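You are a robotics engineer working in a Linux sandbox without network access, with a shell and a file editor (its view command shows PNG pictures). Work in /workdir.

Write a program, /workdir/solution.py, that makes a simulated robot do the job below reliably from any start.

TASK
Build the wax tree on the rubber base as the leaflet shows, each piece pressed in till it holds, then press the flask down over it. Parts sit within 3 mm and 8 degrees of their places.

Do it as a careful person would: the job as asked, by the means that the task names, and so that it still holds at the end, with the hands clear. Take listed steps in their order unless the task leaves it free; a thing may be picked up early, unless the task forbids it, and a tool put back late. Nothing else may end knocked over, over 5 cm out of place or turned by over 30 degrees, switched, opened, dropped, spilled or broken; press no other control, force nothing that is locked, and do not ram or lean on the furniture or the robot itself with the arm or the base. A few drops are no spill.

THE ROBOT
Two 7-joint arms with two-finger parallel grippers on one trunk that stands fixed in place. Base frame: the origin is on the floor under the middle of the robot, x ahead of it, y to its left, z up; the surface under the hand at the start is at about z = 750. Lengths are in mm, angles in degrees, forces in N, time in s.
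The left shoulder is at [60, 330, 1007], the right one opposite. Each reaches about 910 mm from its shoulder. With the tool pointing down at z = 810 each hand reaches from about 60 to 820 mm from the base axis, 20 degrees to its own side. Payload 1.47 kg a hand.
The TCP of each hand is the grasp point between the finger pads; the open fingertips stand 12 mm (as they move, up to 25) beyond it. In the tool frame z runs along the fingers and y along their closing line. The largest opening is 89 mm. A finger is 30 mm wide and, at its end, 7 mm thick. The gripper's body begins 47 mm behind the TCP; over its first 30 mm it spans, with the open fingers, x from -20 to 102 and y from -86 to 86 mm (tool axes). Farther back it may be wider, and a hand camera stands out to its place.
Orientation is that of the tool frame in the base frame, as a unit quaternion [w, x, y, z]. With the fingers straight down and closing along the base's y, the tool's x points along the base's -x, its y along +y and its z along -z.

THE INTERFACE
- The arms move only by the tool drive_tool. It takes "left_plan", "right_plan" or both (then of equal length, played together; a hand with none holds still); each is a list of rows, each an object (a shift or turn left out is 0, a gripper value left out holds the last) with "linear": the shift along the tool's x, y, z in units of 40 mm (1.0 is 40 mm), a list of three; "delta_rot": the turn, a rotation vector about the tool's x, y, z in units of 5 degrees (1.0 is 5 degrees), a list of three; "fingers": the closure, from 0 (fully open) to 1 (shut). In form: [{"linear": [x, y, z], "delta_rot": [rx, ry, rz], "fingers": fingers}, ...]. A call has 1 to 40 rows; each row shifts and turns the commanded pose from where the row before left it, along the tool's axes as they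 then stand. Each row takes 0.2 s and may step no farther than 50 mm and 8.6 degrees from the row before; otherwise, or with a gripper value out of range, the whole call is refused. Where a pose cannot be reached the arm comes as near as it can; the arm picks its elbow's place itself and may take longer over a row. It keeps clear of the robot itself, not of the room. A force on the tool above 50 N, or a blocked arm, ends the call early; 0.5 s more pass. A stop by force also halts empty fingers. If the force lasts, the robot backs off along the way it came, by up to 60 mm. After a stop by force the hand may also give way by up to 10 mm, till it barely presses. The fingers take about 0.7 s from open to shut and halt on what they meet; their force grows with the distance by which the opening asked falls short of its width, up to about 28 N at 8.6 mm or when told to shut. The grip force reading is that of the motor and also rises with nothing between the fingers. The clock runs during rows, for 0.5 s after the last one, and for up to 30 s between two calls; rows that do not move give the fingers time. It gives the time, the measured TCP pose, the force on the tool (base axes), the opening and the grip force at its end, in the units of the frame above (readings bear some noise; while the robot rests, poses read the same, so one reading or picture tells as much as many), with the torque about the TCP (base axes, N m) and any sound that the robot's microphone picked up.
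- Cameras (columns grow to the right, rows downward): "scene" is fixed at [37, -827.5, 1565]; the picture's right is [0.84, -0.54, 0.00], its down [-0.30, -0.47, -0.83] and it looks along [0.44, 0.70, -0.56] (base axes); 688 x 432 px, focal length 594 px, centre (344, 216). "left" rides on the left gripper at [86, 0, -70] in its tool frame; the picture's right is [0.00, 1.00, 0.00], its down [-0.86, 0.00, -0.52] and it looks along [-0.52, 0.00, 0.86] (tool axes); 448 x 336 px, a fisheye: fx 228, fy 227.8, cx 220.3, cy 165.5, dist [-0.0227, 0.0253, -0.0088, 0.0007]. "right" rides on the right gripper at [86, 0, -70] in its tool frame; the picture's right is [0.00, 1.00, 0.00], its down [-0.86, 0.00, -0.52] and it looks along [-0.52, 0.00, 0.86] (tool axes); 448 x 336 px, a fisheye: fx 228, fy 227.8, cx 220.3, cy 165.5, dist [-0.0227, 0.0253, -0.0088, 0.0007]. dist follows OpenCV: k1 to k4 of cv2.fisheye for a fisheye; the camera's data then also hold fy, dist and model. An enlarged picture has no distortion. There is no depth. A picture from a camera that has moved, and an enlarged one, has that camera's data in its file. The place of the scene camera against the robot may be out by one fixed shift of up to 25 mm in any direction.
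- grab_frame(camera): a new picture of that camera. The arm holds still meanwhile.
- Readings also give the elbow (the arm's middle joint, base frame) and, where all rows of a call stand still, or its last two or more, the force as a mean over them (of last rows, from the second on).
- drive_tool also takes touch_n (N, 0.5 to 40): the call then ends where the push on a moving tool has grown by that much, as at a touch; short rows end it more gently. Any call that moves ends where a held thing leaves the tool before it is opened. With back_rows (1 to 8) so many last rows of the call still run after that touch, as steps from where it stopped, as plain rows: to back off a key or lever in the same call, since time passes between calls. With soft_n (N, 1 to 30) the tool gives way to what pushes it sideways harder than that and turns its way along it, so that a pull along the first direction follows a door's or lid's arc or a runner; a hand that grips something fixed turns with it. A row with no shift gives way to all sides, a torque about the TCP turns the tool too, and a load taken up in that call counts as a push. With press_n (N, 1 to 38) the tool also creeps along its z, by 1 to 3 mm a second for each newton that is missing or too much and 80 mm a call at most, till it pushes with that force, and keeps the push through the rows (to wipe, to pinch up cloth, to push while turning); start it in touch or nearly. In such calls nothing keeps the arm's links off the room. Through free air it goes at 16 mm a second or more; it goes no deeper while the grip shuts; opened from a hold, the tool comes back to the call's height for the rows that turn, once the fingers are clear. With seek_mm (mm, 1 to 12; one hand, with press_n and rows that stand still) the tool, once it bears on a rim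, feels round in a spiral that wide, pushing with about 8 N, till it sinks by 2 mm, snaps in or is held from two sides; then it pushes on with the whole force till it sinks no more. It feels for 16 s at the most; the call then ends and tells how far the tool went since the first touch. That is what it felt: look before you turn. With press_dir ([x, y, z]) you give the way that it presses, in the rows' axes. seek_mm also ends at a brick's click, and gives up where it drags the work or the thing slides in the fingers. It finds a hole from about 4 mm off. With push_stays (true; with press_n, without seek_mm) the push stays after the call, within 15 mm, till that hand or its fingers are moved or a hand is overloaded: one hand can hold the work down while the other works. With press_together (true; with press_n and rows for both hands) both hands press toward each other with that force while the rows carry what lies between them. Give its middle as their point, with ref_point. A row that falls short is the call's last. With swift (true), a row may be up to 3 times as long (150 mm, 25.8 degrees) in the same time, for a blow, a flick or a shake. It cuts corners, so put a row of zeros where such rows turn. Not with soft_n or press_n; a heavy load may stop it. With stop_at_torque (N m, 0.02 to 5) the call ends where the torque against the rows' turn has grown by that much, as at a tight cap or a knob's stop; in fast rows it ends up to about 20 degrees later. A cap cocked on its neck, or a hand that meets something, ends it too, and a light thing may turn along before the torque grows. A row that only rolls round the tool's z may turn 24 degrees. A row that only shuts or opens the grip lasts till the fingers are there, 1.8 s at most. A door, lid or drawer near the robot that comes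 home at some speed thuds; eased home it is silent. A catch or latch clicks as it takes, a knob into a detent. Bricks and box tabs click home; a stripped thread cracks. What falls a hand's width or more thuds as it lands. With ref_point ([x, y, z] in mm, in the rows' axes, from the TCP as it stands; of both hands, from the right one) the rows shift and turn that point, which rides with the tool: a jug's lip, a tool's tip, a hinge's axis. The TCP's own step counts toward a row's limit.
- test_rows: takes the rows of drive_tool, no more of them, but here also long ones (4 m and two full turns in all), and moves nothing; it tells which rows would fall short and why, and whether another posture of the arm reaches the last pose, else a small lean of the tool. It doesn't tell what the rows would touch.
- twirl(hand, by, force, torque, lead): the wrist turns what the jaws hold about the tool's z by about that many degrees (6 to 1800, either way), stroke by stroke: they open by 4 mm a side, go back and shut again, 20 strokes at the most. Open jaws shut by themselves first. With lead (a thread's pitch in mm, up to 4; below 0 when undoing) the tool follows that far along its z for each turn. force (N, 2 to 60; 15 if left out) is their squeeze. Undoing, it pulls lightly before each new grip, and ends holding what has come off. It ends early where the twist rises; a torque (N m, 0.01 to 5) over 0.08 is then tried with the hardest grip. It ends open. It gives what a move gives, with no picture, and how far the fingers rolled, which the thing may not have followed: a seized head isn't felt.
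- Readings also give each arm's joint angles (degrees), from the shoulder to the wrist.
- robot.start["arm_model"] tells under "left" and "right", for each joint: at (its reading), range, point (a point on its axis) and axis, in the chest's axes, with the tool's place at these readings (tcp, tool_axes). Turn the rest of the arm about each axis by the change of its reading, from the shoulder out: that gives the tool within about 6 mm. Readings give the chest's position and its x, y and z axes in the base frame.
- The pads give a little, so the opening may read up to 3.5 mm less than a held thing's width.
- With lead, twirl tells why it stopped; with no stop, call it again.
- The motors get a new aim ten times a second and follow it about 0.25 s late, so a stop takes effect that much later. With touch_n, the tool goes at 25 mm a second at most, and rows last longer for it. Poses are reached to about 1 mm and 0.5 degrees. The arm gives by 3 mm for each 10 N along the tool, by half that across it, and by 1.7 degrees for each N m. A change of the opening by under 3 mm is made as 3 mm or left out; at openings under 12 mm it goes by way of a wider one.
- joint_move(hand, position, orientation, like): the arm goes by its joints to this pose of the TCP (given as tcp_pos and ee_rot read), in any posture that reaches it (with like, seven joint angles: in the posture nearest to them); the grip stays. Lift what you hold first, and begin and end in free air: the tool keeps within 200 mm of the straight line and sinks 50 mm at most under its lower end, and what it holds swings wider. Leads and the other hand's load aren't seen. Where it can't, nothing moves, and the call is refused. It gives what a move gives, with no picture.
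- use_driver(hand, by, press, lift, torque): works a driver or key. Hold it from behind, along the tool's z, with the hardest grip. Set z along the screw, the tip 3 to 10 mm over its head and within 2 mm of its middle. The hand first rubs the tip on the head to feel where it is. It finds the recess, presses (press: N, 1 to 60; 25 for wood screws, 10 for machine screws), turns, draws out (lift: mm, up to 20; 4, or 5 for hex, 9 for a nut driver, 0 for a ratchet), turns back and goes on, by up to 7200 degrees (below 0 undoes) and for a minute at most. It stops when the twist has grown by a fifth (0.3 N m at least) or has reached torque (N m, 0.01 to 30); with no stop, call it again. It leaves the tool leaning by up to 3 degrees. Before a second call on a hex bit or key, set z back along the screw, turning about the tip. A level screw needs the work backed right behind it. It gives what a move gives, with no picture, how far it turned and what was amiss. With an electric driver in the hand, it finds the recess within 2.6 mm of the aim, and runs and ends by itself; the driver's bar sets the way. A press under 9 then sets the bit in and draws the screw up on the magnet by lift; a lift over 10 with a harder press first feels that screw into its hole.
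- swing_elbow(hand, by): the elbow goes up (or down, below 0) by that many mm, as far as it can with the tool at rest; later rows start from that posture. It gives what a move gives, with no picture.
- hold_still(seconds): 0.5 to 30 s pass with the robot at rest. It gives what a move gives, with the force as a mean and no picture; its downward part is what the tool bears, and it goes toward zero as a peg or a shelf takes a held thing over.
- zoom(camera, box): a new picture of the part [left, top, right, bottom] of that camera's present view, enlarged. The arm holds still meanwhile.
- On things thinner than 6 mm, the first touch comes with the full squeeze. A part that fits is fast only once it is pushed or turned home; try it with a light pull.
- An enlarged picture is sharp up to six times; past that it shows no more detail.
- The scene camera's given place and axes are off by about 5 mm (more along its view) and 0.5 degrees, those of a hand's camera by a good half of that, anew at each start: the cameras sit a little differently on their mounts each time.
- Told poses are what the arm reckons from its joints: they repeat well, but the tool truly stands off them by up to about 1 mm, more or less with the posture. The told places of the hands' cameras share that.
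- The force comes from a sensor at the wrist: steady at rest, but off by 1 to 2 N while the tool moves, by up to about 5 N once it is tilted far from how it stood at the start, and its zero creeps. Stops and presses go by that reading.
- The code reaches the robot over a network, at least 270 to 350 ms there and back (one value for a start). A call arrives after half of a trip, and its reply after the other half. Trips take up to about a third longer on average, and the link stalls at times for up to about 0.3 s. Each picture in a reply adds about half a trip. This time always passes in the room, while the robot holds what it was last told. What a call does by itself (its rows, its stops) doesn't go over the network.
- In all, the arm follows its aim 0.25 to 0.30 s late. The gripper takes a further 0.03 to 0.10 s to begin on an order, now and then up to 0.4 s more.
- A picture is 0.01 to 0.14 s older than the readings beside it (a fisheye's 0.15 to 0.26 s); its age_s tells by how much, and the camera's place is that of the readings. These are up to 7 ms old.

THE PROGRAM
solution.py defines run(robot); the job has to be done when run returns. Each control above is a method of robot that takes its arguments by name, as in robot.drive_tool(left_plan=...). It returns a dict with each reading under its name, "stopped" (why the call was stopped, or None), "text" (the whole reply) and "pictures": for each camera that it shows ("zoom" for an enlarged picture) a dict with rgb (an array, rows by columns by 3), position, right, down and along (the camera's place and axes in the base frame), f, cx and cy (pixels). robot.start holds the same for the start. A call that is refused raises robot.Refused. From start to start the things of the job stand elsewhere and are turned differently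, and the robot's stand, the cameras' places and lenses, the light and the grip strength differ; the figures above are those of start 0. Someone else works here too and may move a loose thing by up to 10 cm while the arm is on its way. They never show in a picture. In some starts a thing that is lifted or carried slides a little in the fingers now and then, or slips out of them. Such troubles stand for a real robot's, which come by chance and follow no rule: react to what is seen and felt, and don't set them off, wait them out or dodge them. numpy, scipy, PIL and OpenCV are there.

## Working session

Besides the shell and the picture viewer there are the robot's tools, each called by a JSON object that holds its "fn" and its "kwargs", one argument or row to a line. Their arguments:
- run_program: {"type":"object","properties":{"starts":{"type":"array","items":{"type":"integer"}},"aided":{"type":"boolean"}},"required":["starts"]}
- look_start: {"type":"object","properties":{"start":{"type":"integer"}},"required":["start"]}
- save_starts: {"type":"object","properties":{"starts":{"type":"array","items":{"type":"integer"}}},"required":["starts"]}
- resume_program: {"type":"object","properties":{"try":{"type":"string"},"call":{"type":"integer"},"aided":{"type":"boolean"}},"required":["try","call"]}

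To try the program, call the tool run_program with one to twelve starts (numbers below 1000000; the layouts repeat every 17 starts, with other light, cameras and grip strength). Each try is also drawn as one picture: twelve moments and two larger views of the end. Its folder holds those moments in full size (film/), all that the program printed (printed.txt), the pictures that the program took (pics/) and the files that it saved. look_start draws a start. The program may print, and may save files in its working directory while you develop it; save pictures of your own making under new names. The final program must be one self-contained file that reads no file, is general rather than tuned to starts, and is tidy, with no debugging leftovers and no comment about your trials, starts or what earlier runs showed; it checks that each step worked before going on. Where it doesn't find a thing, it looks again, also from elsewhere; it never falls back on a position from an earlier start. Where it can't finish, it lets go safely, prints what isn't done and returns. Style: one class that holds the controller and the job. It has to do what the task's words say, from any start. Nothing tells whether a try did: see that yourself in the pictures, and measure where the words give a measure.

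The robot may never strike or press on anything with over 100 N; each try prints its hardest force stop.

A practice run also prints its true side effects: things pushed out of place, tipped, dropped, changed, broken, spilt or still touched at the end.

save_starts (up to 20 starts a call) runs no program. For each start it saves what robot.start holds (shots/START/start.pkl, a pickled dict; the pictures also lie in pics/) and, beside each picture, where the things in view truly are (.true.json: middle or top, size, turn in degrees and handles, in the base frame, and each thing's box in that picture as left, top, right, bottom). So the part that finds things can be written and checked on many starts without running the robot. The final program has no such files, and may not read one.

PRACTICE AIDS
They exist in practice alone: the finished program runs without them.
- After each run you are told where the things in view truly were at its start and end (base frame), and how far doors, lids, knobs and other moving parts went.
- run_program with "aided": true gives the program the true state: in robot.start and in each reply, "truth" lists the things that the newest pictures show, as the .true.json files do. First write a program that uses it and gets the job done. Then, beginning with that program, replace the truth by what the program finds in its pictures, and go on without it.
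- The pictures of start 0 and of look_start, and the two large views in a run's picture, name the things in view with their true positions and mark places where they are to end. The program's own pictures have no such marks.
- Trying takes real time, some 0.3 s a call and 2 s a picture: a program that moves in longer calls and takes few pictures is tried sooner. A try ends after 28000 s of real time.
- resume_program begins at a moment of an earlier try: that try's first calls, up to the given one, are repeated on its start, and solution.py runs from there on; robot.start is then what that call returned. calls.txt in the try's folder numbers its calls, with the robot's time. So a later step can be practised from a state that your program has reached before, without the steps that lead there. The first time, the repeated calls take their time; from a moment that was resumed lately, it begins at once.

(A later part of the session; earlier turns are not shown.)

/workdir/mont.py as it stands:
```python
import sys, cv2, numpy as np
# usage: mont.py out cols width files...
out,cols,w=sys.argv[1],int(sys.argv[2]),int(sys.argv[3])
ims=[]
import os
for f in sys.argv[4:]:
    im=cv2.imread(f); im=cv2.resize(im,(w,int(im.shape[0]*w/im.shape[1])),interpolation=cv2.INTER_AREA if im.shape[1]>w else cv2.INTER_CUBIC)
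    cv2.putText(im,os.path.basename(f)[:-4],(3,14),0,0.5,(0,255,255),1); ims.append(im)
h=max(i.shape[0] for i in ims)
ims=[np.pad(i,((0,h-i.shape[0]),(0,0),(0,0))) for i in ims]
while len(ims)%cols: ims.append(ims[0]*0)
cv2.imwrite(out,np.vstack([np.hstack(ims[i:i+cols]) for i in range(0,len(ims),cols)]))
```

```bash
cd /workdir; cat src/e2_map.py src/e3_pick.py src/e4_insert.py; echo ------; cat dev/harness.py dev/t3.py dev/t4.py; cat bench.py t_plan.py mk.sh
```

```text
    def calibrate(self, hand):
        """Balances the camera's colours on the table, and finds its place on the hand from the fingertips."""
        view = self.look(hand, apply(hand.pose @ CAMERA, 300 * Z), 600)
        spots = at_height(view, pixel_grid(view), TABLE)
        red, blue = np.median(view.hue[(np.abs(spots[..., 0] - 580) < 90) & view.free], axis=0)
        hand.balance = hand.balance / 3 / np.array([red, 1 - red - blue, blue])
        self.set_opening(hand, 20)
        view = self.look(hand, apply(hand.pose, 12 * Z), 70)
        view.screens, view.doubt, told = [], 3.0, view.pose
        fit([body([(finger_shape(hand.opening), np.eye(4))], view.tool, 0)], [view], (4, 3, 2, 1.2, 0.7, 0.5))
        hand.mount = hand.mount @ inverse(told) @ view.pose
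        hand.calibrated = True

    def fixed_screens(self):
        """The leaflet and the tree: what shows there is no loose part."""
        screens = [] if self.leaflet is None else [(self.leaflet @ turn(Y, LEAFLET_LEAN), *LEAFLET_BOX)]
        for shape, pose in self.tree.parts[1:] if self.tree else []:
            screens.append((self.tree.pose @ pose, shape.points.min(axis=0) - 4, shape.points.max(axis=0) + 4))
        return screens

    def sightings(self, view, flask):
        """The loose things that a view shows."""
        screen_off(view, self.fixed_screens())
        wanted = self.wanted()
        colours = {SHAPES[kind].colour for kind in wanted} - {'grey'}
        seen = [recognise(view, colour, patch) for colour in sorted(colours) for patch in patches(view, colour)]
        seen += [find_flask(view)] if flask else []
        return [thing for thing in seen if thing.kind in wanted and thing.score > LEAST_SCORE[thing.shape.colour]]

    def wanted(self):
        """The kinds of the parts that are still loose."""
        return BUILD_ORDER[len(self.tree.parts) if self.tree else 0:]

    def survey(self, offset=(0, 0, 0)):
        """Looks over the whole table and makes the map anew."""
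        views = []
        for hand in self.hands[::-1]:
            self.park(self.other(hand))
            for x, y, elevation in SURVEY[hand.name]:
                eye = np.minimum(np.add((x, y, SURVEY_HEIGHT), offset), [np.inf, self.wall - 120, np.inf])
                self.travel(hand, gaze_pose(eye, 0, elevation))
                if not hand.calibrated:
                    self.calibrate(hand)
                self.set_opening(hand, FULL_OPENING)
                views.append(self.look(hand, apply(hand.pose @ CAMERA, 300 * Z), 600))
        self.leaflet = find_leaflet(views)
        if self.leaflet is not None:
            self.front = apply(self.leaflet, [(0, -LEAFLET_WIDTH / 2, 0), (0, LEAFLET_WIDTH / 2, 0)])[:, 0].min() - 50
        seen = [thing for view in views for thing in self.sightings(view, flask=True)]
        self.wall = find_wall(views)
        wood, shown = np.sum([wood_in(view) for view in views], axis=0)
        self.wood = wood / np.maximum(shown, 1)
        self.things = []
        for thing in sorted(seen, key=lambda thing: -thing.score):
            alike = [other for other in self.things if other.shape.colour == thing.shape.colour]
            if (sum(other.kind == thing.kind for other in alike) < self.wanted().count(thing.kind)
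                    and all(np.linalg.norm((middle(other) - middle(thing))[:2]) > 22 for other in alike)):
                self.things.append(thing)

    def refresh(self, view):
        """Renews the part of the map that a view shows."""
        def shown(thing, margin):
            pixels = project(view, apply(thing.pose, thing.shape.skin[::10]))[0]
            return in_picture(view, pixels, margin).all() and sample(np.float32(view.free), pixels).mean() > 0.7

        seen = [thing for thing in self.sightings(view, flask=False) if shown(thing, 0)]
        self.things = seen + [thing for thing in self.things if thing.kind == 'flask' or not (shown(thing, 25) or any(
            other.shape.colour == thing.shape.colour and np.linalg.norm(middle(other) - middle(thing)) < 20 for other in seen))]
        wood, cells = wood_in(view)
        self.wood[cells] = wood[cells]
        for thing in seen:
            self.settle(thing, view)

    def settle(self, thing, view):
        """Slides a thing along the line of sight till it rests on the table or a board, where it nearly does."""
        cell = np.int32(np.clip(np.round((middle(thing) - MAP[0, 0])[:2] / MAP_CELL), 0, np.array(MAP.shape[:2]) - 1))
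        on_board = board_cells(self.wood)[tuple(cell)]
        rests = TABLE + (5 if thing.kind == 'band' and thing.pose[2, 2] > 0.7 else BOARD_HEIGHT) * on_board
        if 'tier' in thing.kind:
            rests = TABLE + BOARD_HEIGHT * (lowest(thing) > TABLE + BOARD_HEIGHT / 2)
            if abs(rests - lowest(thing)) > 5 or 5 < angle_between(thing.pose[:3, 2], Z) < 45:
                return
        ray = middle(thing) - view.pose[:3, 3]
        thing.pose = shift(ray * (rests - lowest(thing)) / ray[2]) @ thing.pose

    def overlook(self, hand, spot):
        """Takes the hand's camera to a place over a spot; tells whether it could."""
        eyes = [(np.array([*spot[:2], LOOK_HEIGHT]) - apply(turn(Z, azimuth), away * X), azimuth)
                for away in (0, 60, 130, 200) for azimuth in range(0, 360, 30)]
        tools = np.array([gaze_pose(eye, azimuth, 90 - angle_between(spot - eye, -Z)) for eye, azimuth in eyes])
        joints, comfort = postures(hand.arm, tools, self.wall)
        merit = (np.minimum(comfort, 15) - 0.05 * np.linalg.norm([eye - spot for eye, _ in eyes], axis=1)
                 - 0.02 * np.abs(joints - hand.joints).max(axis=1) - 1000 * (self.room(tools, FULL_OPENING, self.obstacles(), 30) < 25))
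        return merit.max() > -100 and self.travel(hand, tools[merit.argmax()], joints[merit.argmax()])

    def obstacles(self, without=None):
        """Points all over what stands on the table."""
        clouds = [apply(thing.pose, thing.shape.skin) for thing in self.things if thing is not without]
        boards = board_cells(self.wood)
        rims = boards & ~(cv2.erode(np.uint8(boards), np.ones((3, 3))) > 0)
        clouds += [MAP[boards]] + [MAP[rims] - depth * Z for depth in (4, 8, 12)]
        if self.tree:
            clouds += [apply(self.tree.pose @ pose, shape.skin) for shape, pose in self.tree.parts]
        return np.vstack(clouds)

    def room(self, tools, opening, points, most=6.0):
        """For each tool pose the least distance from the hand to the points, the table, the leaflet and the wall."""
        corners = hand_corners(tools, opening, first=4)
        least = np.minimum(corners[..., 2] - TABLE - 3, self.wall - 15 - corners[..., 1]).min(axis=1)
        if self.leaflet is not None:
            face = apply(inverse(self.leaflet @ turn(Y, LEAFLET_LEAN)), hand_corners(tools, opening))
            least = np.minimum(least, np.max([-10 - face[..., 0], np.abs(face[..., 1]) - LEAFLET_WIDTH / 2 - 60], axis=0).min(axis=1))
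        near = np.linalg.norm(points - tools[:, :3, 3].mean(axis=0), axis=1) < 330 + np.ptp(tools[:, :3, 3], axis=0).max()
        free = least > 0
        least[free] = np.minimum(least[free], clearance(tools[free], opening, points[near], most))
        return least

    # ------------------------------------------------------------ planning

    def plan(self, thing, goals, choose=grasps):
        """The best hand and grasp to take a thing from where it lies to one of the goal poses; None if there is none."""
        ways = choose(thing)
        if not ways:
            return None
        tools = np.array([way.tool for way in ways])
        others, own = self.obstacles(without=thing), apply(thing.pose, thing.shape.skin)
        room = self.swept_room([tools @ shift(-back * Z) for back in (0, 15, 35)], ways[0].opening, np.vstack([others, own]))
        usable = np.flatnonzero((room > LEAST_ROOM) & (clearance(tools, ways[0].width + 2, own) > 0))
        options = []
        for hand in self.hands if len(usable) else []:
            taking, comfort = self.working_postures(hand, tools[usable])
            merit = np.array([ways[index].merit for index in usable]) + room_merit(room[usable])
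            option = self.placing(hand, inverse(thing.pose) @ tools[usable], ways[0].width, goals, others, merit, comfort)
            if option:
                options.append(Record(**vars(option), grasp=ways[usable[option.index]], choose=choose,
                                      taking=taking[option.index], room=room[usable[option.index]]))
        return max(options, key=lambda option: option.merit + 1.5 * option.hand.side, default=None)

    def placing(self, hand, holds, width, goals, points, merit=(0,), comfort=(90,)):
        """The best of the ways to bring a part, with the tool at one of these holds on it, to one of the goals."""
        hold, goal = (index.ravel() for index in np.indices((len(holds), len(goals))))
        places = goals[goal] @ holds[hold]
        fitting = (places[:, 2, 2] < 0.05) & (places[:, 2, 0] > -0.55) & (np.take(comfort, hold) >= LEAST_EASE)
        hold, goal, places = hold[fitting], goal[fitting], places[fitting]
        if not len(places):
            return None
        room = self.swept_room([places, shift(12 * Z) @ places, places @ shift(-15 * Z)], release_opening(width), points)
        merit = np.take(merit, hold) + room_merit(room)
        ranked = np.flatnonzero(room > LEAST_ROOM)
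        ranked = ranked[np.argsort(-merit[ranked], kind='stable')]
        for batch in (ranked[first:first + 120] for first in range(0, len(ranked), 120)):
            joints, easy = self.working_postures(hand, places[batch])
            easy = np.minimum(easy, np.take(comfort, hold[batch]))
            total = np.where(easy >= LEAST_EASE, merit[batch] + 0.3 * np.minimum(easy, 15), -np.inf)
            if np.isfinite(total.max()):
                best = batch[total.argmax()]
                return Record(hand=hand, index=hold[best], goal=goals[goal[best]], putting=joints[total.argmax()],
                              merit=total.max(), there=room[best], comfort=easy[total.argmax()])
        return None

    def swept_room(self, stages, opening, points):
        """The least room that each tool pose has over the stages of its way."""
        least = np.full(len(stages[0]), np.inf)
        for tools in stages:
            free = least > 0
            if free.any():
                least[free] = np.minimum(least[free], self.room(tools[free], opening, points))
        return least

    def working_postures(self, hand, tools):
        """Postures for these poses, and their ease there and a little higher up."""
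        joints, comfort = postures(hand.arm, tools, self.wall)
        higher, reached = solve_arm(hand.arm, shift(70 * Z) @ tools, joints, 12)
        return joints, np.minimum(comfort, np.where(reached, ease(hand.arm, higher, self.wall), -1000))

    def ease_from_above(self, spot, yaws):
        """For each yaw how easily a hand comes down on a spot with its fingers closing along that yaw."""
        pitches = np.array([0, 15, 30] * 2)
        tools = np.array([shift(spot) @ turn(Z, yaw + side) @ turn(Y, pitch) @ turn(Y, 180)
                          for yaw in yaws for side, pitch in zip([90] * 3 + [-90] * 3, pitches)])
        comfort = np.max([self.working_postures(hand, tools)[1] + 2 * hand.side for hand in self.hands], axis=0)
        comfort = np.minimum(comfort, self.room(tools, 20, np.zeros((1, 3)), 30))
        return (np.minimum(comfort, 15).reshape(len(yaws), -1) - 0.1 * pitches).max(axis=1)

    def best_heading(self):
        """The heading of the tree that is nearest to the leaflet's and has all its cups within easy reach."""
        yaws = np.arange(-90, 90, 10)
        comfort = np.min([self.ease_from_above(apply(self.tree.pose, cup + 135 * Z), yaws) for cup in CUPS], axis=0)
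        return yaws[np.argmax(comfort - 0.03 * np.abs(yaws))]

    def seat(self, number):
        """The pose, on the base, of the part of that number."""
        bearer, place = SEATS[number]
        return self.tree.parts[bearer][1] @ shift(place)

    def seats(self, kind, number, period):
        """The poses of a part in a seat, turned by each multiple of the period."""
        flips = [np.eye(4)] + [shift(FLASK_LENGTH * Z) @ turn(X, 180)] * (kind == 'flask')
        return np.array([self.tree.pose @ self.seat(number) @ turn(Z, yaw) @ flip for yaw in range(0, 360, period) for flip in flips])

    def rests(self, kind, number):
        """The poses in which a part may be left loosely in a seat, to be taken again from above."""
        goals = shift(min(DEPTHS[kind] / 3, 6) * Z) @ self.seats(kind, number, 15)
        if kind not in RINGS:
            return goals
        comfort = self.ease_from_above(goals[0, :3, 3] + 45 * Z, [heading(goal[:3, 0]) for goal in goals])
        return goals[comfort >= min(comfort.max() - 2, 8)]

    def route(self, thing):
        """The plan for a thing's next move: home if it can be, else loosely into a seat, else to a better spot."""
        kind, number = thing.kind, len(self.tree.parts)
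        routes = [('home', grasps, lambda: self.seats(kind, number, max(thing.shape.period, 15)))] * bool(stands(thing) or DIRECT)
        if not thing.seated:
            numbers = [number] + [BUILD_ORDER.index('dome')] * (kind == 'signet')
            routes += [('seat', choose, lambda seat=seat: self.rests(kind, seat))
                       for seat in numbers for choose in [grasps] + [rough_grasps] * bool(stands(thing))]
            routes += [('table', choose, lambda: self.free_places(thing))
                       for choose in (grasps, rough_grasps, peg_grasps) if not (kind in RINGS and stands(thing))]
        for aim, choose, goals in routes:
            plan = self.plan(thing, goals(), choose)
            if plan:
                return Record(**vars(plan), aim=aim)
        return None

    def free_places(self, thing):
        """Poses of a thing as it lies, on clear spots of the table that both hands reach."""
        points = self.obstacles(without=thing)
        nearest = MAP[board_cells(self.wood)][:, 0].min(initial=520) + 30
        spots = np.array([(x, y, TABLE) for x in np.arange(max(nearest, 380), 660, 20) for y in range(-200, 330, 20)])
        gaps = cKDTree(points[::3, :2]).query(spots[:, :2])[0]
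        merit = np.minimum(gaps, 85) - 0.05 * np.linalg.norm(spots[:, :2] - (500, 100), axis=1)
        merit[np.linalg.norm((spots - middle(thing))[:, :2], axis=1) < 30] -= 25
        goals = []
        for _ in range(3):
            spot = spots[merit.argmax()]
            merit[np.linalg.norm(spots - spot, axis=1) < 70] = -np.inf
            level = shift([*-middle(thing)[:2], TABLE - lowest(thing)]) @ thing.pose
            goals += [shift(spot * [1, 1, 0]) @ turn(Z, yaw - heading(thing.pose[:3, 2])) @ level for yaw in (0, -40, 40)]
        return np.array(goals)

    # ------------------------------------------------------------ building

    def sight_up(self, hand, seat, parent, size, doubt):
        """Fits the load and the tree in one picture, and returns where the seat is."""
        load, tree = hand.load, self.tree
        view = self.look(hand, apply(hand.pose @ load.grip, np.zeros(3)), size)
        held = self.held_body(hand, view, 0.5)
        tree.doubt = doubt * np.array([1, 1, 0.3, 0.1, 0.1, 1])
        fit([held, tree], [view], [reach for reach in (8, 5, 3, 2, 1.2, 0.7, 0.5) if reach <= 2 * doubt])
        load.grip = inverse(view.tool) @ held.pose @ held.parts[0][1]
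        return tree.pose @ seat
------


import time, pickle, traceback
np.set_printoptions(precision=2, suppress=True, linewidth=170)
LOG = open('log.txt', 'w')
STATE = Record(t=0, n=0, truth=[], pics=0, save=True, calls=0)
def say(*a):
    print('[%d %.0f]' % (STATE.calls, STATE.t), *a, file=LOG); LOG.flush()
def overlay_save(view, placed, tag):
    k = 2
    im = cv2.resize(view.rgb[:, :, ::-1].copy(), None, fx=k, fy=k, interpolation=cv2.INTER_CUBIC)
    for o in (outlines(view, placed) if placed else []):
        if len(o[0]):
            for u, v in project(view, o[0])[0]: cv2.circle(im, (int((u + .5) * k), int((v + .5) * k)), 1, (255, 255, 0), -1)
    STATE.pics += 1
    cv2.putText(im, '%d c%d %s' % (STATE.pics, STATE.calls, tag), (5, 25), 0, .9, (0, 255, 255), 2)
    cv2.imwrite('o%03d.jpg' % STATE.pics, im, [1, 85])
def watch(robot):
    for name in ('drive_tool', 'joint_move', 'zoom', 'grab_frame', 'hold_still', 'swing_elbow'):
        def wrap(f, name=name):
            def g(**k):
                try: r = f(**k)
                except robot.Refused as e:
                    say('REFUSED', name, str(e)[:300]); raise
                STATE.calls += 1; STATE.t = r.get('time_s', STATE.t); STATE.last = r
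                if r.get('truth'): STATE.truth = r['truth']
                if r.get('stopped'): say('  stopped', name, r['stopped'][:200])
                for line in r.get('text', '').split('\n'):
                    if 'sound' in line.lower() or 'heard' in line.lower(): say('  ', line[:200])
                return r
            return g
        setattr(robot, name, wrap(getattr(robot, name)))
def describe(t):
    return '%s %s tilt %.0f s%.2f m%.2f' % (t.kind, middle(t), angle_between(t.pose[:3, 2], Z), t.score, t.match)
_fit = fit
def fit(bodies, views, reaches=(3, 2, 1.2, 0.7, 0.5)):
    import sys
    who = sys._getframe(1).f_code.co_name
    before = [b.pose for b in bodies]
    _fit(bodies, views, reaches)
    if who not in ('recognise', 'calibrate', 'find_tree'):
        if STATE.save:
            for v in views: overlay_save(v, [(s, b.pose @ p) for b in bodies for s, p in b.parts], who)
        say('  fit', who, 'o%d' % STATE.pics, *['| m%.2f n%d %s' % (b.match, b.count, (difference(p, b.pose).reshape(2, 3) @ b.axes).ravel()) for b, p in zip(bodies, before) if b.doubt.any()])
def trace(b, *names):
    for name in names:
        def wrap(f, name=name):
            def g(*a, **k):
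                t = time.time(); r = f(*a, **k)
                h = [x for x in a if x in b.hands] if False else [x for x in a if any(x is y for y in b.hands)]
                extra = '%s %s open %.1f F%s' % (h[0].name, h[0].pose[:3, 3], h[0].opening, h[0].force) if h else ''
                if name == 'plan':
                    extra = a[0].kind + ('' if r is None else ' %s room %s ease %.0f merit %.1f x%s z%s take%s put%s' % (r.hand.name, np.array(r.room), r.comfort, r.merit, *((r.goal @ inverse(a[0].pose) @ r.grasp.tool)[:3, k] for k in (0, 2)), np.int32(r.taking), np.int32(r.putting)))
                say(name, r if isinstance(r, (bool, np.bool_, str, type(None))) else '', extra, '(%.1fs)' % (time.time() - t))
                return r
            return g
        setattr(b, name, wrap(getattr(b, name)))
def run(robot):
    watch(robot); b=WaxTreeBuilder(robot); L,R=b.hands
    trace(b,'plan','pick','touch_down','set_opening','travel','examine')
    b.survey()
    def get(kind):
        t=min((t for t in b.things if t.kind==kind),key=lambda t:-middle(t)[1])
        b.overlook(L,middle(t)); b.refresh(b.look(L,middle(t),190))
        return min((u for u in b.things if u.kind==kind),key=lambda u:np.linalg.norm(middle(u)-middle(t)))
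    base=get('base'); b.things=[t for t in b.things if t is not base]
    b.tree=body([(SHAPES['base'],np.eye(4))],shift(base.pose[:3,3])@turn(Z,-40),1)
    for kind,seats,depth in (('stem',[shift(12.5*Z)@turn(Z,a) for a in range(0,360,15)],11.5),('red tier',[shift(37.5*Z)@turn(Z,a) for a in range(0,360,72)],10),
                 ('band',[shift((27,0,42))@turn(Z,a) for a in (0,180)],10)):
        t=get(kind); p=b.plan(t,np.array([b.tree.pose@s for s in seats]))
        seat=inverse(b.tree.pose)@p.goal; h=p.hand
        if not b.pick(t,p): return
        def at(height): return shift(height*Z)@b.tree.pose@seat@inverse(h.load.grip)
        b.travel(h,at(depth+25),p.putting)
        for hh,size,d in ((depth+8,130,2),(depth+3,90,1),(depth+3,90,.7),(depth+3,90,.7)):
            b.sight_up(h,seat,0,size,d); say('  off',difference(at(hh),h.pose)); b.glide(h,at(hh),step=8)
        f0=h.force
        for k in range(int(depth+(4 if kind=='stem' else 12))):
            r=b.drive(h,[{'linear':(-h.pose[2,:3]/40).tolist()},{},{}])
            say('   press',difference(at(0),h.pose)[:3],h.force-f0,h.opening)
            if h.force[2]-f0[2]>24: break
        b.sight_up(h,seat,0,90,.7); say('  off',difference(at(0),h.pose))
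        b.glide(h,shift(2*Z)@h.pose); say(h.force-f0)
        b.set_opening(h,release_opening(h.load.width)); h.load=None
        b.glide(h,h.pose@shift(-40*Z))
        if kind=='stem':
            v=b.look(h,apply(b.tree.pose@seat,10*Z),110); overlay_save(v,[],'rel'); say([ (u['name'],u['centre'],u['tilt']) for u in STATE.truth])
            b.set_opening(h,0)
            T=grip_pose(apply(b.tree.pose,55*Z),Y,-Z,0,0)@turn(Z,180); b.travel(h,T); f0=h.force
            for k in range(25):
                r=b.drive(h,[{'linear':(-h.pose[2,:3]/40).tolist()},{},{}])
                say('   top',h.pose[2,3]-fingertip(0)-750,h.force-f0,h.opening)
                if h.force[2]-f0[2]>28: break
            b.glide(h,shift(50*Z)@h.pose); b.set_opening(h,60); seat=shift(7.5*Z); depth=16.5
        v=b.look(h,apply(b.tree.pose@seat,10*Z),110)
        part=body([(sunk(SHAPES[kind],depth if kind!='red tier' else 0),np.eye(4))],b.tree.pose@seat,(1,1,3,2,2,2)); fit([part,b.tree],[v],(5,3,2,1,.7))
        say([ (u['name'],u['centre'],u['tilt']) for u in STATE.truth])
        b.tree.parts.append((part.parts[0][0],seat))
def run(robot):
    watch(robot); b=WaxTreeBuilder(robot); L,R=b.hands; b.wall=584
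    def show(tag): say(tag,np.int32(STATE.last['left_elbow']),np.int32(L.joints),np.int32(L.pose[:3,3]))
    b.park(R)
    def tool(head,pitch,p): return shift(p)@turn(Z,head)@turn(Y,pitch)@frame(np.c_[Z,-Y,X])
    for T in (tool(-70,32,(444,187,860)),tool(-40,32,(600,150,860)),tool(-60,5,(600,150,900)),tool(20,5,(650,150,900)),tool(-100,90,(450,300,860)),tool(80,90,(600,0,860))):
        j,c=postures(L.arm,T[None],b.wall); enter=b.gate(L,T); like=solve_arm(L.arm,enter[None],j)[0][0]
        say('plan',np.int32(j[0]),c,'like',np.int32(like))
        b.read(robot.joint_move(hand='left',position=enter[:3,3].tolist(),like=like.tolist(),orientation=np.roll(Rotation.from_matrix(enter[:3,:3]).as_quat(),1).tolist())); show(' jm')
        b.drive(L,[{}]*5); show(' still')
        b.glide(L,shift(-2*Z)@enter); show(' 2mm')
        b.glide(L,between(T,enter)); show(' half')
        b.glide(L,T); show(' down')
        b.glide(L,enter); show(' up')
        b.glide(L,T,step=6); show(' slow down')
        b.glide(L,enter); show(' up')
from dbg import *
import time
G=loadall(); globals().update(G)
MAPS=pickle.load(open('maps.pkl','rb'))
def builder(n):
    b=WaxTreeBuilder(Record(start=pickle.load(open(f'shots/{n}/start.pkl','rb')))); m=MAPS[n]
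    b.things=[thing_at(k,P,1) for k,P in m['things']]; b.wood=m['wood'].copy(); b.leaflet=m['leaflet']; b.wall=m['wall']
    base=[t for t in b.things if t.kind=='base'][0]; b.things=[t for t in b.things if t is not base]
    b.tree=body([(SHAPES['base'],np.eye(4))],base.pose,1)
    return b
from bench import *
from multiprocessing import Pool
import sys
def one(n):
    b=builder(n); t0=time.time(); hd=b.best_heading(); b.tree.pose=b.tree.pose@turn(Z,hd); out=['S%d h%d'%(n,hd)]
    for kind in BUILD_ORDER[1:-1]:
        t=[t for t in b.things if t.kind==kind][0]; s=kind[:2]+':'
        for k in range(4):
            p=b.route(t)
            if p is None: s+='STUCK%s'%np.int32(middle(t)[:2]); break
            top=p.aim=='seat' and p.goal[2,3]>865 and kind!='dome'
            s+=('T' if top else p.aim[0])+p.hand.name[0].upper()+{'grasps':'','rough_grasps':'~','peg_grasps':'!'}[p.choose.__name__]
            if min(p.room,p.there)<1.5 or p.comfort<8: s+='(%.1f,%.1f,e%.0f)'%(p.room,p.there,p.comfort)
            if p.aim=='home': break
            t.pose=p.goal; t.seated=p.aim=='seat'
            if t.seated: t.pose=shift((1.5-min(DEPTHS[kind]/3,6))*Z)@t.pose
        out.append(s); b.things=[u for u in b.things if u is not t]
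        b.tree.parts.append((SHAPES[kind],b.seat(len(b.tree.parts))))
    return ' '.join(out)+' %.0fs'%(time.time()-t0)
if __name__=='__main__':
    with Pool(2) as P:
        for r in P.imap(one,[int(a) for a in sys.argv[1:]] or range(17)): print(r)
#!/bin/bash
# ./mk.sh [dev file]  -> solution.py
cd /workdir; cat src/*.py "$@" > solution.py
```

```bash
cd /workdir; grep -n "def " old_solution_018.py | sed -n '60,140p'; awk '/    def held_body/,/def sight_up/' old_solution_018.py | head -120; awk '/    def pick/,/def sight_up/' old_solution_018.py
```

```text
609:def hand_screens(tool, opening, margin):
617:def clearance(tools, opening, points, most=15.0):
634:def hand_corners(tools, opening, first=0):
640:def finger_bottom(tool, opening):
647:def grip_pose(spot, closing, pointing, opening, depth, across=0.0):
654:def gaze_pose(eye, azimuth, elevation):
659:def read_arm(start, side):
670:def arm_chain(arm, joints):
686:def solve_arm(arm, tools, seeds, rounds=30):
705:def ease(arm, joints, wall):
715:def postures(arm, tools, wall):
732:def lowest(thing):
736:def release_opening(width):
740:def grasp_record(tool, spot, width, merit, spare=7.0, rests=False):
745:def low_grasps(thing, spot, forward, width, pitches, offsets, merit):
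760:def ring_grasps(thing):
775:def trunk_grasps(thing, heights):
789:def flask_grasps(thing):
804:def grasps(thing):
833:    def __init__(self, robot):
848:    def other(self, hand):
851:    def read(self, reply):
861:    def drive(self, hand, rows, **options):
864:    def glide(self, hand, *targets, step=35.0, **options):
877:    def set_opening(self, hand, opening):
880:    def gate(self, hand, pose):
891:    def travel(self, hand, target, joints=None):
904:    def park(self, hand):
911:    def look(self, hand, spot, size):
928:    def calibrate(self, hand):
941:    def fixed_screens(self):
948:    def sightings(self, view, flask):
957:    def wanted(self):
961:    def survey(self, offset=(0, 0, 0)):
987:    def refresh(self, view):
989:        def shown(thing, margin):
1001:    def settle(self, thing, view):
1013:    def overlook(self, hand, spot):
1023:    def obstacles(self, without=None):
1033:    def room(self, tools, opening, points, most=6.0):
1047:    def plan(self, thing, goals, hands=None):
1082:    def working_postures(self, hand, tools):
1090:    def pick(self, thing, plan):
1117:    def touch_down(self, hand):
1122:    def held_body(self, hand, view, doubt):
1128:    def examine(self, hand):
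1139:    def sight_up(self, hand, seat, parent, size, doubt):
1154:def say(*a):
1156:def overlay_save(view, placed, tag):
1165:def watch(robot):
1167:        def wrap(f, name=name):
1168:            def g(**k):
1180:def describe(t):
1183:def fit(bodies, views, reaches=(3, 2, 1.2, 0.7, 0.5)):
1192:def trace(b, *names):
1194:        def wrap(f, name=name):
1195:            def g(*a, **k):
1205:def run(robot):
1207:    def show(tag): say(tag,np.int32(STATE.last['left_elbow']),np.int32(L.joints),np.int32(L.pose[:3,3]))
1209:    def tool(head,pitch,p): return shift(p)@turn(Z,head)@turn(Y,pitch)@frame(np.c_[Z,-Y,X])
    def held_body(self, hand, view, doubt):
        """The hand's load, as a body that may have slid or swung between the pads by so much."""
        centre = view.tool @ shift(hand.load.spot)
        return body([(hand.load.shape, shift(-hand.load.spot) @ hand.load.grip)], centre,
                    doubt * np.array([1, 0.3, 1, 3, 3, 3]), centre[:3, :3])

    def examine(self, hand):
        """Finds how the load sits between the fingers; tells whether it is there."""
        load = hand.load
        view = self.look(hand, apply(hand.pose @ load.grip, load.shape.middle), 3 * load.shape.middle[2])
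        held = self.held_body(hand, view, 1.0)
        fit([held], [view], (4, 3, 2, 1.2, 0.7, 0.5))
        load.grip = inverse(view.tool) @ held.pose @ held.parts[0][1]
        return held.match > 0.4

    # ------------------------------------------------------------ building

    def sight_up(self, hand, seat, parent, size, doubt):
    def pick(self, thing, plan):
        """Takes a thing as planned; tells whether the hand now holds it."""
        hand, grasp = plan.hand, plan.grasp
        self.park(self.other(hand))
        self.set_opening(hand, grasp.opening)
        if not self.travel(hand, grasp.tool @ shift(-45 * Z), plan.taking):
            return False
        for back, reaches in ((15, (8, 5, 3, 2, 1.2, 0.7)), (0, (2, 1.2, 0.7, 0.5))):
            before, view = thing.pose, self.look(hand, middle(thing), 3 * thing.shape.middle[2] + 20)
            thing.doubt = np.array([2, 2, 5, 6, 6, 6.0] if back else [1, 1, 1, 2, 2, 2.0])
            fit([thing], [view], reaches)
            self.settle(thing, view)
            if thing.match < 0.5 or np.abs(difference(before, thing.pose)).max() > 15:
                return False
            grasp = min(grasps(thing), key=lambda other: np.abs(difference(grasp.tool, other.tool)).sum())
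            if not self.glide(hand, grasp.tool @ shift(-max(back, 2 * grasp.rests) * Z), step=12):
                return False
        if grasp.rests:
            self.touch_down(hand)
        grip = inverse(hand.pose) @ thing.pose
        self.set_opening(hand, 0)
        hand.load = Record(kind=thing.kind, shape=thing.shape, width=grasp.width, spot=apply(inverse(hand.pose), grasp.spot) * [1, 0, 1],
                           grip=shift(-apply(inverse(hand.pose), grasp.spot)[1] * Y) @ grip)
        self.things = [other for other in self.things if other is not thing]
        self.glide(hand, shift(30 * Z) @ hand.pose, step=6)
        return self.examine(hand)

    def touch_down(self, hand):
        """Lowers the fingertips till they just touch the table."""
        down = -hand.pose[2, :3]
        self.drive(hand, [{'linear': (down * 0.5 / 40).tolist()}] * 10, touch_n=3)

    def held_body(self, hand, view, doubt):
        """The hand's load, as a body that may have slid or swung between the pads by so much."""
        centre = view.tool @ shift(hand.load.spot)
        return body([(hand.load.shape, shift(-hand.load.spot) @ hand.load.grip)], centre,
                    doubt * np.array([1, 0.3, 1, 3, 3, 3]), centre[:3, :3])

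    def examine(self, hand):
        """Finds how the load sits between the fingers; tells whether it is there."""
        load = hand.load
        view = self.look(hand, apply(hand.pose @ load.grip, load.shape.middle), 3 * load.shape.middle[2])
        held = self.held_body(hand, view, 1.0)
        fit([held], [view], (4, 3, 2, 1.2, 0.7, 0.5))
        load.grip = inverse(view.tool) @ held.pose @ held.parts[0][1]
        return held.match > 0.4

    # ------------------------------------------------------------ building

    def sight_up(self, hand, seat, parent, size, doubt):
```

View /workdir/start0/pics/000_scene.png

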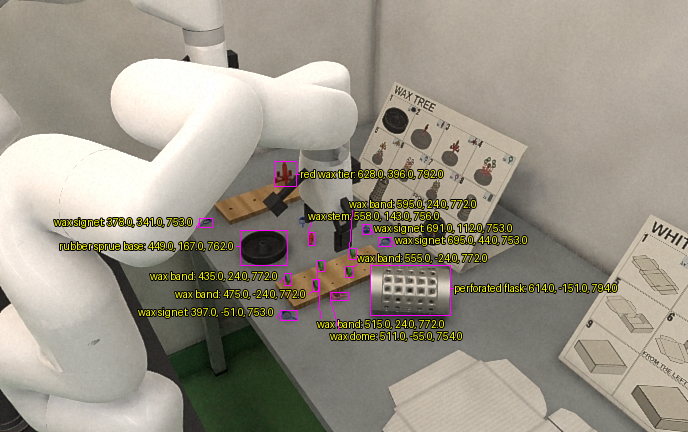

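```bash
cd /workdir; ls runs; ls runs/016_start0 | head -50; cat runs/016_start0/log.txt | head -150
```

```text
002_start1
003_start3
004_start3
005_start3
006_start3
007_start3
008_start0
009_start0
009_start1
009_start2
009_start3
009_start4
009_start5
009_start6
009_start7
009_start8
010_start10
010_start11
010_start12
010_start13
010_start14
010_start15
010_start16
010_start9
011_start4
012_start0
012_start4
013_start0
014_start0
015_start0
016_start0
017_start0
018_start3
calls.txt
film
film.png
log.txt
o001.jpg
o002.jpg
o003.jpg
o004.jpg
o005.jpg
o006.jpg
o007.jpg
o008.jpg
o009.jpg
o010.jpg
o011.jpg
o012.jpg
o013.jpg
o014.jpg
o015.jpg
o016.jpg
o017.jpg
o018.jpg
o019.jpg
o020.jpg
o021.jpg
o022.jpg
pics
printed.txt
solution.py
[2 5] travel True left [ 330.   370.1 1025.2] open 88.8 F[ 0.  -0.1 -0.2] (1.1s)
[4 11] travel True right [ 587.7 -180.   973. ] open 88.8 F[0.  0.1 0. ] (1.4s)
[6 13] set_opening None right [ 587.7 -180.   973.2] open 19.6 F[ 0.   0.  -0.1] (0.3s)
[8 15] set_opening None right [ 587.7 -180.   973.2] open 88.4 F[ 0.1  0.2 -0.1] (0.3s)
[12 20] travel True right [ 386.9 -180.   988.8] open 88.4 F[ 0.2  0.1 -0.2] (0.9s)
[13 21] set_opening None right [ 386.9 -180.   988.8] open 88.4 F[ 0.2  0.1 -0.1] (0.2s)
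[16 25] travel True right [ 329.7 -370.9 1024.3] open 88.4 F[ 0.2  0.1 -0.1] (1.0s)
[19 31] travel True left [588.1  90.  973.9] open 88.8 F[-0.3 -0.4 -0.1] (1.3s)
[21 33] set_opening None left [588.1  90.  974. ] open 19.6 F[-0.3 -0.3  0.1] (0.3s)
[23 35] set_opening None left [588.1  90.  974. ] open 88.4 F[-0.2 -0.2  0. ] (0.3s)
[27 40] travel True left [386.8  89.8 988.8] open 88.4 F[ 0.  -0.1  0.3] (1.1s)
[28 41] set_opening None left [386.7  89.8 988.8] open 88.4 F[ 0.  -0.1  0.2] (0.2s)
[31 45] travel True left [386.7 359.6 989.2] open 88.4 F[ 0.  -0.2  0. ] (0.9s)
[32 46] set_opening None left [386.6 359.5 989.1] open 88.4 F[ 0.  -0.2 -0.2] (0.2s)
[36 52] travel True left [588.3 359.5 973.7] open 88.4 F[-0.4 -0.3  0.2] (1.1s)
[37 53] set_opening None left [588.3 359.6 973.8] open 88.4 F[-0.1 -0.2  0.2] (0.2s)
[41 72] travel True left [431.1 198.5 966. ] open 88.4 F[-0.1 -0.1  0.1] (2.8s)
[45 77] travel True left [556.8 181.8 964.9] open 88.4 F[ 0.  -0.2 -0.1] (1.0s)
[46 77] plan  stem left room [3.5  0.84] ease 16 merit 16.6 x[ 0.18 -0.5   0.85] z[ 0.29 -0.8  -0.53] take[ 7 36  0 99 32 62 45] put[  44   17  -46  149   99   65 -156] (0.9s)
[47 80] set_opening None left [556.8 181.8 965.3] open 19.2 F[ 0.1 -0.3 -0.2] (0.5s)
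[50 88] travel True left [576.4 172.7 815.9] open 19.2 F[ 0.2  0.1 -0.2] (1.7s)
[51 88]   fit pick o1 | m1.00 n114 [1.59 0.43 0.62 0.35 0.06 0.17]
[53 90]   fit pick o2 | m1.00 n100 [-0.02  0.49  0.35 -0.34  0.2   0.01]
[55 94]   stopped drive_tool stopped in row 7 (left hand): the force on the tool changed by as much as was asked; the commanded pose now lies on the row's line, as far along as the tool got
[55 94] touch_down None left [564.3 152.9 779.4] open 19.2 F[-0.2 -0.2  0.7] (0.5s)
[56 95] set_opening None left [564.2 153.  779.4] open 12.9 F[-0.2  0.   0. ] (0.3s)
[58 98]   fit examine o3 | m0.91 n85 [ 0.03  0.16 -0.45  0.13 -0.09  0.16]
[58 98] examine True left [564.12 152.83 809.4 ] open 12.9 F[ 0.   0.  -0.4] (0.5s)
[58 98] pick True  (5.5s)
[61 107] travel True left [442.4 187.4 830.1] open 12.9 F[-0.3 -0.1 -0.1] (2.8s)
[62 107]   fit sight_up o4 | m0.93 n42 [ 0.26  0.02  0.16 -0.15 -0.99 -0.24] | m0.94 n150 [ 1.   -0.25 -0.21  0.01  0.    0.07]
[62 107]   off [ 0.86 -1.26 17.73  0.76  0.14 -0.28]
[64 109]   fit sight_up o5 | m0.91 n65 [-0.07  0.02 -0.09  0.04 -0.39  0.15] | m1.00 n196 [ 0.07  0.25 -0.04 -0.    0.    0.06]
[64 109]   off [-0.25 -0.26  4.84  0.38 -0.06 -0.  ]
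[66 110]   fit sight_up o6 | m0.94 n63 [ 0.02  0.01 -0.02  0.02  0.05  0.03] | m0.70 n188 [ 0.02  0.1  -0.04 -0.    0.    0.  ]
[66 110]   off [-0.38 -0.33 -0.13 -0.06  0.16  0.02]
[68 112]   fit sight_up o7 | m0.95 n65 [ 0.03  0.02 -0.02 -0.07  0.06 -0.13] | m0.00 n188 [0. 0. 0. 0. 0. 0.]
[68 112]   off [ 0.03  0.66  0.28 -0.18  0.26  0.05]
[70 115]    press [ 0.26 -0.68 13.76] [ 0.2  0.  -0.2] 12.9
[71 117]    press [ 0.16 -0.78 12.46] [-0.1  0.  -0.5] 12.9
[72 118]    press [ 0.16 -0.68 11.66] [ 0.2  0.2 -0.2] 12.9
[73 120]    press [ 0.56  0.12 10.56] [-0.1  0.1 -0.1] 12.9
[74 121]    press [ 0.26  0.02 10.06] [-0.8  0.3  1.1] 12.9
[75 122]    press [0.16 0.42 8.96] [-0.7 -0.5 -0.1] 12.9
[76 124]    press [-0.14  0.52  8.56] [-0.5 -0.7  0. ] 12.9
[77 125]    press [-0.14  0.92  6.56] [-0.5 -1.   0. ] 12.9
[78 127]    press [0.26 1.22 6.16] [-0.1 -0.9  0.2] 12.9
[79 128]    press [-0.04  1.62  5.46] [ 0.2 -1.1 -0.2] 12.9
[80 130]   stopped drive_tool stopped in row 2 (left hand): the arm was blocked (forearm on something outside); the commanded pose is now the measured one
[80 130]    press [1.66 2.92 4.06] [-0.9 -0.7  0.6] 12.9
[81 132]    press [1.56 2.72 2.86] [-0.2 -0.3 -0.3] 12.9
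[82 133]    press [1.26 2.92 2.26] [-0.9 -0.1  1.8] 12.9
[83 134]    press [1.06 2.92 1.96] [-0.8 -0.1  3. ] 12.9
[84 136]    press [1.06 3.02 1.76] [-1.6  0.7  6.5] 12.9
[85 136]   fit sight_up o8 | m0.72 n64 [ 0.15  0.01  0.09 -0.04  0.78 -0.01] | m0.00 n95 [0. 0. 0. 0. 0. 0.]
[85 136]   off [ 1.22  2.75  1.7   0.43 -0.84 -0.4 ]
[86 137] [-0.3 -0.2  0.7]
[87 139] set_opening None left [442.9 191.6 794.4] open 16.6 F[-0.2  0.   0.1] (0.3s)
[89 140] [('rubber sprue base', [451.0, 169.0, 762.0], 0), ('wax stem', [451.0, 169.0, 779.0], 0), ('red wax tier', [628.0, 396.0, 792.0], 0), ('wax band', [435.0, 24.0, 772.0], 0), ('wax band', [475.0, -24.0, 772.0], 0), ('wax band', [515.0, 24.0, 772.0], 0), ('wax band', [555.0, -24.0, 772.0], 0), ('wax band', [595.0, 24.0, 772.0], 0), ('yellow wax tier', [668.0, 202.0, 773.0], 0), ('wax signet', [691.0, 112.0, 753.0], 85), ('wax signet', [378.0, 341.0, 753.0], 85), ('wax signet', [695.0, 44.0, 753.0], 85), ('wax signet', [397.0, -51.0, 753.0], 85), ('wax signet', [577.0, 215.0, 753.0], 85), ('wax dome', [511.0, -55.0, 754.0], 82), ('perforated flask', [614.0, -151.0, 794.0], 90)]
[90 142] set_opening None left [431. 224. 815.] open 0.0 F[-0.1 -0.3 -0.3] (0.3s)
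[93 150] travel True left [449.6 167.2 829. ] open 0.0 F[-0.1 -0.5 -0.2] (1.9s)
[94 151]    top 53.86979546749433 [0.1 0.1 0.3] 0.0
[95 152]    top 52.769795467494305 [-0.1  0.2  0.2] 0.0
[96 154]    top 51.769795467494305 [0.1 0.2 0.1] 0.0
[97 155]    top 50.96979546749435 [0.  0.3 0. ] 0.0
[98 157]    top 49.66979546749428 [0.2 0.4 0.3] 0.0
[99 158]    top 49.16979546749428 [0.1 0.5 1.2] 0.0
[100 159]    top 49.269795467494305 [0.1 0.5 2.7] 0.0
[101 161]    top 49.16979546749428 [-0.3  0.8  4.5] 0.0
[102 162]    top 49.06979546749426 [-0.2  0.7  6.1] 0.0
[103 164]    top 49.269795467494305 [-0.4  1.1  7.9] 0.0
[104 165]    top 48.86979546749433 [-0.8  0.8  9.6] 0.0
[105 166]    top 48.769795467494305 [-0.7  0.8 11.1] 0.0
[106 168]    top 48.769795467494305 [-0.7  0.4 12.7] 0.0
[107 169]    heard: snap
[107 169]    top 47.66979546749428 [-1.7  0.5 14. ] 0.0
[108 171]    top 47.66979546749428 [-1.7  0.5 14.2] 0.0
[109 172]    top 47.66979546749428 [-2.5  0.6 17.1] 0.0
[110 173]    top 47.56979546749426 [-2.6  2.  19.1] 0.0
[111 175]    top 47.66979546749428 [-4.2  1.6 21.1] 0.0
[112 176]    top 47.56979546749426 [-4.4  2.9 23.5] 0.0
[113 178]    top 47.56979546749426 [-4.8  1.6 24.9] 0.0
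[114 179]    top 47.56979546749426 [-5.   2.7 26.8] 0.0
[115 180]    top 47.46979546749435 [-6.6  2.3 28.8] 0.0
[117 183] set_opening None left [450.2 167.4 857.3] open 60.3 F[ 0.  -0.2 -0.1] (0.3s)
[118 183]   fit run o10 | m0.53 n78 [ 0.45  0.89 -1.51 -1.7   0.68 -0.01] | m0.90 n348 [ 2.8   1.91 -0.39 -0.01 -0.02  0.04]
[118 183] [('rubber sprue base', [452.0, 169.0, 762.0], 0), ('wax stem', [452.0, 169.0, 778.0], 0), ('red wax tier', [628.0, 396.0, 792.0], 0), ('wax band', [435.0, 24.0, 772.0], 0), ('wax band', [475.0, -24.0, 772.0], 0), ('wax band', [515.0, 24.0, 772.0], 0), ('wax band', [555.0, -24.0, 772.0], 0), ('wax band', [595.0, 24.0, 772.0], 0), ('yellow wax tier', [668.0, 202.0, 773.0], 0), ('wax signet', [691.0, 112.0, 753.0], 85), ('wax signet', [378.0, 341.0, 753.0], 85), ('wax signet', [695.0, 44.0, 753.0], 85), ('wax signet', [397.0, -51.0, 753.0], 85), ('wax signet', [577.0, 215.0, 753.0], 85), ('wax dome', [511.0, -55.0, 754.0], 82), ('perforated flask', [614.0, -151.0, 794.0], 90)]
[121 189] travel True left [594.2 379.6 966.5] open 60.3 F[-0.1 -0.2  0. ] (1.0s)
[122 189] plan  red tier left room [4.93 6.  ] ease 21 merit 22.5 x[-0.85 -0.53 -0.  ] z[ 0. -0. -1.] take[  -8   29    1  103    0   46 -154] put[  22    3    0  136    0   39 -125] (0.7s)
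[123 192] set_opening None left [594.  379.8 966.1] open 22.6 F[-0.3 -0.2  0.1] (0.4s)
[126 200] travel True left [624.6 398.5 855.9] open 22.6 F[ 0.  -0.2 -0.3] (2.0s)
[127 200]   fit pick o11 | m0.98 n415 [-0.07  0.99 -0.97  1.12  0.68  0.07]
[129 202]   fit pick o12 | m0.98 n379 [ 0.37 -0.04 -1.04  0.01 -0.07  0.05]
[131 205] set_opening None left [626.7 397.6 811. ] open 12.9 F[-0.3 -0.4  0. ] (0.4s)
[133 207]   fit examine o13 | m0.99 n342 [-1.24  0.08  0.91  0.03  0.09 -0.08]
[133 207] examine True left [625.82 397.11 840.74] open 12.9 F[-0.2 -0.3 -0.3] (0.5s)
[133 207] pick True  (5.7s)
[136 214] travel True left [453.3 169.  869.5] open 12.9 F[-0.3 -0.4 -0.3] (2.0s)
[137 214]   fit sight_up o14 | m0.87 n270 [ 0.15  0.01 -0.01 -0.1   0.34 -0.05] | m0.95 n238 [0.59 1.16 0.17 0.   0.   0.07]
[137 214]   off [ 0.52 -1.05 16.84 -0.11  0.48  0.01]
[139 217]   fit sight_up o15 | m0.87 n355 [-0.27  0.   -0.32 -0.04  0.95  0.08] | m0.93 n241 [-0.52 -0.22  0.06  0.02  0.   -0.04]
[139 217]   off [ 0.47  0.02  5.57 -0.5   0.53 -0.04]
[141 218]   fit sight_up o16 | m0.88 n352 [ 0.02 -0.   -0.12  0.01  0.29  0.06] | m0.94 n233 [ 0.05 -0.09  0.07  0.01  0.   -0.03]
[141 218]   off [ 0.1   0.27  0.2  -0.25  0.5  -0.08]
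[143 221]   fit sight_up o17 | m0.89 n347 [-0.01 -0.03  0.07 -0.01  0.02 -0.02] | m0.96 n231 [ 0.01  0.1  -0.08  0.01  0.01 -0.  ]
[143 221]   off [ 0.03  0.34  0.23 -0.12 -0.17 -0.05]
[145 224]    press [-0.69 -0.2  11.08] [-0.1  0.   0. ] 12.9
[146 225]    press [-0.59 -0.3  10.08] [-0.2  0.1  0. ] 12.9
[147 227]    press [-0.59 -0.5   8.88] [0.2 0.  0.1] 12.9
[148 228]    press [-0.59 -0.3   7.78] [ 0.2 -0.2  0.1] 12.9
[149 229]    press [-0.39 -0.4   6.98] [0.2 0.1 0.2] 12.9
[150 231]    press [-0.39 -0.5   7.08] [0.3 0.1 0.3] 12.9
[151 232]    press [-0.59 -0.4   5.98] [0.2 0.  0.1] 12.9
[152 234]    press [-0.69 -0.3   5.08] [ 0.1 -0.2  0. ] 12.9
[153 235]    press [-0.69 -0.3   3.68] [ 0.1 -0.4  0. ] 12.9
[154 236]    press [-0.59 -0.5   2.88] [ 0.1 -0.2  0.2] 12.9
[155 238]    press [-0.49 -0.6   2.48] [ 0.5 -0.2  1.6] 12.9
[156 239]    press [-0.39 -0.5   2.38] [-0.5  0.1  4.6] 12.9
[157 240]    press [-0.29 -0.7   2.28] [-1.7  0.   6.9] 12.9
[158 242]    press [ 0.11 -0.7   2.08] [-1.7  0.8  8.4] 12.9
[159 243]    press [ 0.11 -0.6   2.08] [-0.9  0.4  8.1] 12.9
[160 245]    press [ 0.21 -0.8   1.58] [-1.6  0.6  9.9] 12.9
[161 246]    press [ 0.51 -0.9   1.58] [-2.2  0.9 11.8] 12.9
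[162 248]    press [ 0.71 -0.8   1.68] [-3.2  1.4 13.9] 12.9
[163 249]    press [ 1.11 -0.9   1.58] [-4.   1.7 15.9] 12.9
[164 250]    press [ 1.21 -0.9   1.48] [-3.9  1.2 17.4] 12.9
[165 252]    heard: snap
[165 252]    press [ 1.21 -1.    0.58] [-4.4  1.4 18.1] 12.9
[166 253]    press [ 1.51 -1.    0.58] [-4.9  1.5 19.9] 12.9
[167 253]   fit sight_up o18 | m0.84 n367 [ 0.05  0.02 -0.29 -0.58  1.8   0.04] | m0.99 n150 [ 1.08 -0.78 -0.16  0.01  0.01 -0.01]
[167 253]   off [ 1.02 -0.46  0.97 -0.32  1.65 -0.03]
[168 255] [-3.5  1.2 15.8]
[169 256] set_opening None left [454.  167.9 835. ] open 16.6 F[-0.2 -0.2  0.2] (0.4s)
[171 258]   fit run o19 | m0.76 n434 [-0.85 -0.33  1.78  0.31 -0.04  0.04] | m0.99 n249 [ 0.05  0.44 -0.03  0.01  0.    0.01]
[171 258] [('rubber sprue base', [453.0, 169.0, 762.0], 0), ('wax stem', [453.0, 169.0, 778.0], 0), ('red wax tier', [455.0, 167.0, 816.0], 0), ('wax band', [435.0, 24.0, 772.0], 0), ('wax band', [475.0, -24.0, 772.0], 0), ('wax band', [515.0, 24.0, 772.0], 0), ('wax band', [555.0, -24.0, 772.0], 0), ('wax band', [595.0, 24.0, 772.0], 0), ('yellow wax tier', [668.0, 202.0, 773.0], 0), ('wax signet', [691.0, 112.0, 753.0], 85), ('wax signet', [378.0, 341.0, 753.0], 85), ('wax signet', [695.0, 44.0, 753.0], 85), ('wax signet', [397.0, -51.0, 753.0], 85), ('wax signet', [577.0, 215.0, 753.0], 85), ('wax dome', [511.0, -55.0, 754.0], 82), ('perforated flask', [614.0, -151.0, 794.0], 90)]
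[174 263] travel True left [594.5  61.7 965.2] open 16.6 F[-0.1  0.3  0.1] (1.0s)
[175 263] plan  band left room [4.49 1.33] ease 25 merit 19.9 x[-0.64 -0.77 -0.  ] z[-0.  0. -1.] take[ 29  38   0  90   0  51 119] put[  23    7    0  131    0   41 -106] (0.9s)
[176 266] set_opening None left [594.2  61.9 965.2] open 13.7 F[-0.3  0.2  0. ] (0.4s)
[179 275] travel True left [593.7  24.9 844.5] open 13.7 F[-0.7 -0.2  0. ] (1.7s)
[180 275]   fit pick o20 | m0.80 n221 [ 1.38 -0.22 -1.89  2.89 -0.15  1.86]
[182 277]   fit pick o21 | m0.70 n247 [ 0.02 -0.22 -0.02  0.   -0.55  0.07]
[184 280] set_opening None left [595.6  23.8 800.8] open 5.9 F[-0.2 -0.2  0.1] (0.4s)
[186 282]   fit examine o22 | m0.36 n69 [-0.19  0.01 -0.31 -1.34 -1.34  0.17]
[186 282] examine False left [595.5   23.9  830.15] open 5.9 F[-0.5 -0.4  0.2] (0.5s)
[186 282] pick False  (5.3s)
```

```bash
cd /workdir; ls -t v | head -80 | tr '\n' ' '; python3 mont.py v/m1.jpg 3 1500 runs/016_start0/o014.jpg runs/016_start0/o017.jpg runs/016_start0/o019.jpg runs/016_start0/o020.jpg runs/016_start0/o021.jpg runs/016_start0/o022.jpg
```

```text
a.png b.png sc12.png sc6.png sc0.png 
```

View /workdir/v/m1.jpg

```text
read_image /workdir/v/m1.jpg failed: ret.returncode=1, ret.stderr=b'convert: the picture is 4500x3000 pixels; each side may be at most 4096\n'
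```

```bash
cd /workdir; cat mont.py; python3 mont.py v/m1.jpg 3 500 runs/016_start0/o014.jpg runs/016_start0/o017.jpg runs/016_start0/o019.jpg runs/016_start0/o020.jpg runs/016_start0/o021.jpg runs/016_start0/o022.jpg; ls runs/003_start3/pics runs/004_start3/pics runs/002_start1/pics | head -80
```

```text
import sys, cv2, numpy as np
# usage: mont.py out cols width files...
out,cols,w=sys.argv[1],int(sys.argv[2]),int(sys.argv[3])
ims=[]
import os
for f in sys.argv[4:]:
    im=cv2.imread(f); im=cv2.resize(im,(w,int(im.shape[0]*w/im.shape[1])),interpolation=cv2.INTER_AREA if im.shape[1]>w else cv2.INTER_CUBIC)
    cv2.putText(im,os.path.basename(f)[:-4],(3,14),0,0.5,(0,255,255),1); ims.append(im)
h=max(i.shape[0] for i in ims)
ims=[np.pad(i,((0,h-i.shape[0]),(0,0),(0,0))) for i in ims]
while len(ims)%cols: ims.append(ims[0]*0)
cv2.imwrite(out,np.vstack([np.hstack(ims[i:i+cols]) for i in range(0,len(ims),cols)]))
runs/002_start1/pics:
000_left.json
000_left.png
000_right.json
000_right.png
000_scene.json
000_scene.png

runs/003_start3/pics:
000_left.json
000_left.png
000_right.json
000_right.png
000_scene.json
000_scene.png
001_zoom.json
001_zoom.png
002_zoom.json
002_zoom.png
003_zoom.json
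003_zoom.png
004_zoom.json
004_zoom.png
005_zoom.json
005_zoom.png
006_zoom.json
006_zoom.png
007_zoom.json
007_zoom.png
008_zoom.json
008_zoom.png

runs/004_start3/pics:
000_left.json
000_left.png
000_right.json
000_right.png
000_scene.json
000_scene.png
002_zoom.json
002_zoom.png
003_left.json
003_left.png
006_zoom.json
006_zoom.png
008_zoom.json
008_zoom.png
011_zoom.json
011_zoom.png
013_zoom.json
013_zoom.png
016_zoom.json
016_zoom.png
018_zoom.json
018_zoom.png
021_zoom.json
021_zoom.png
023_zoom.json
023_zoom.png
026_zoom.json
026_zoom.png
028_zoom.json
028_zoom.png
031_zoom.json
031_zoom.png
033_zoom.json
033_zoom.png
```

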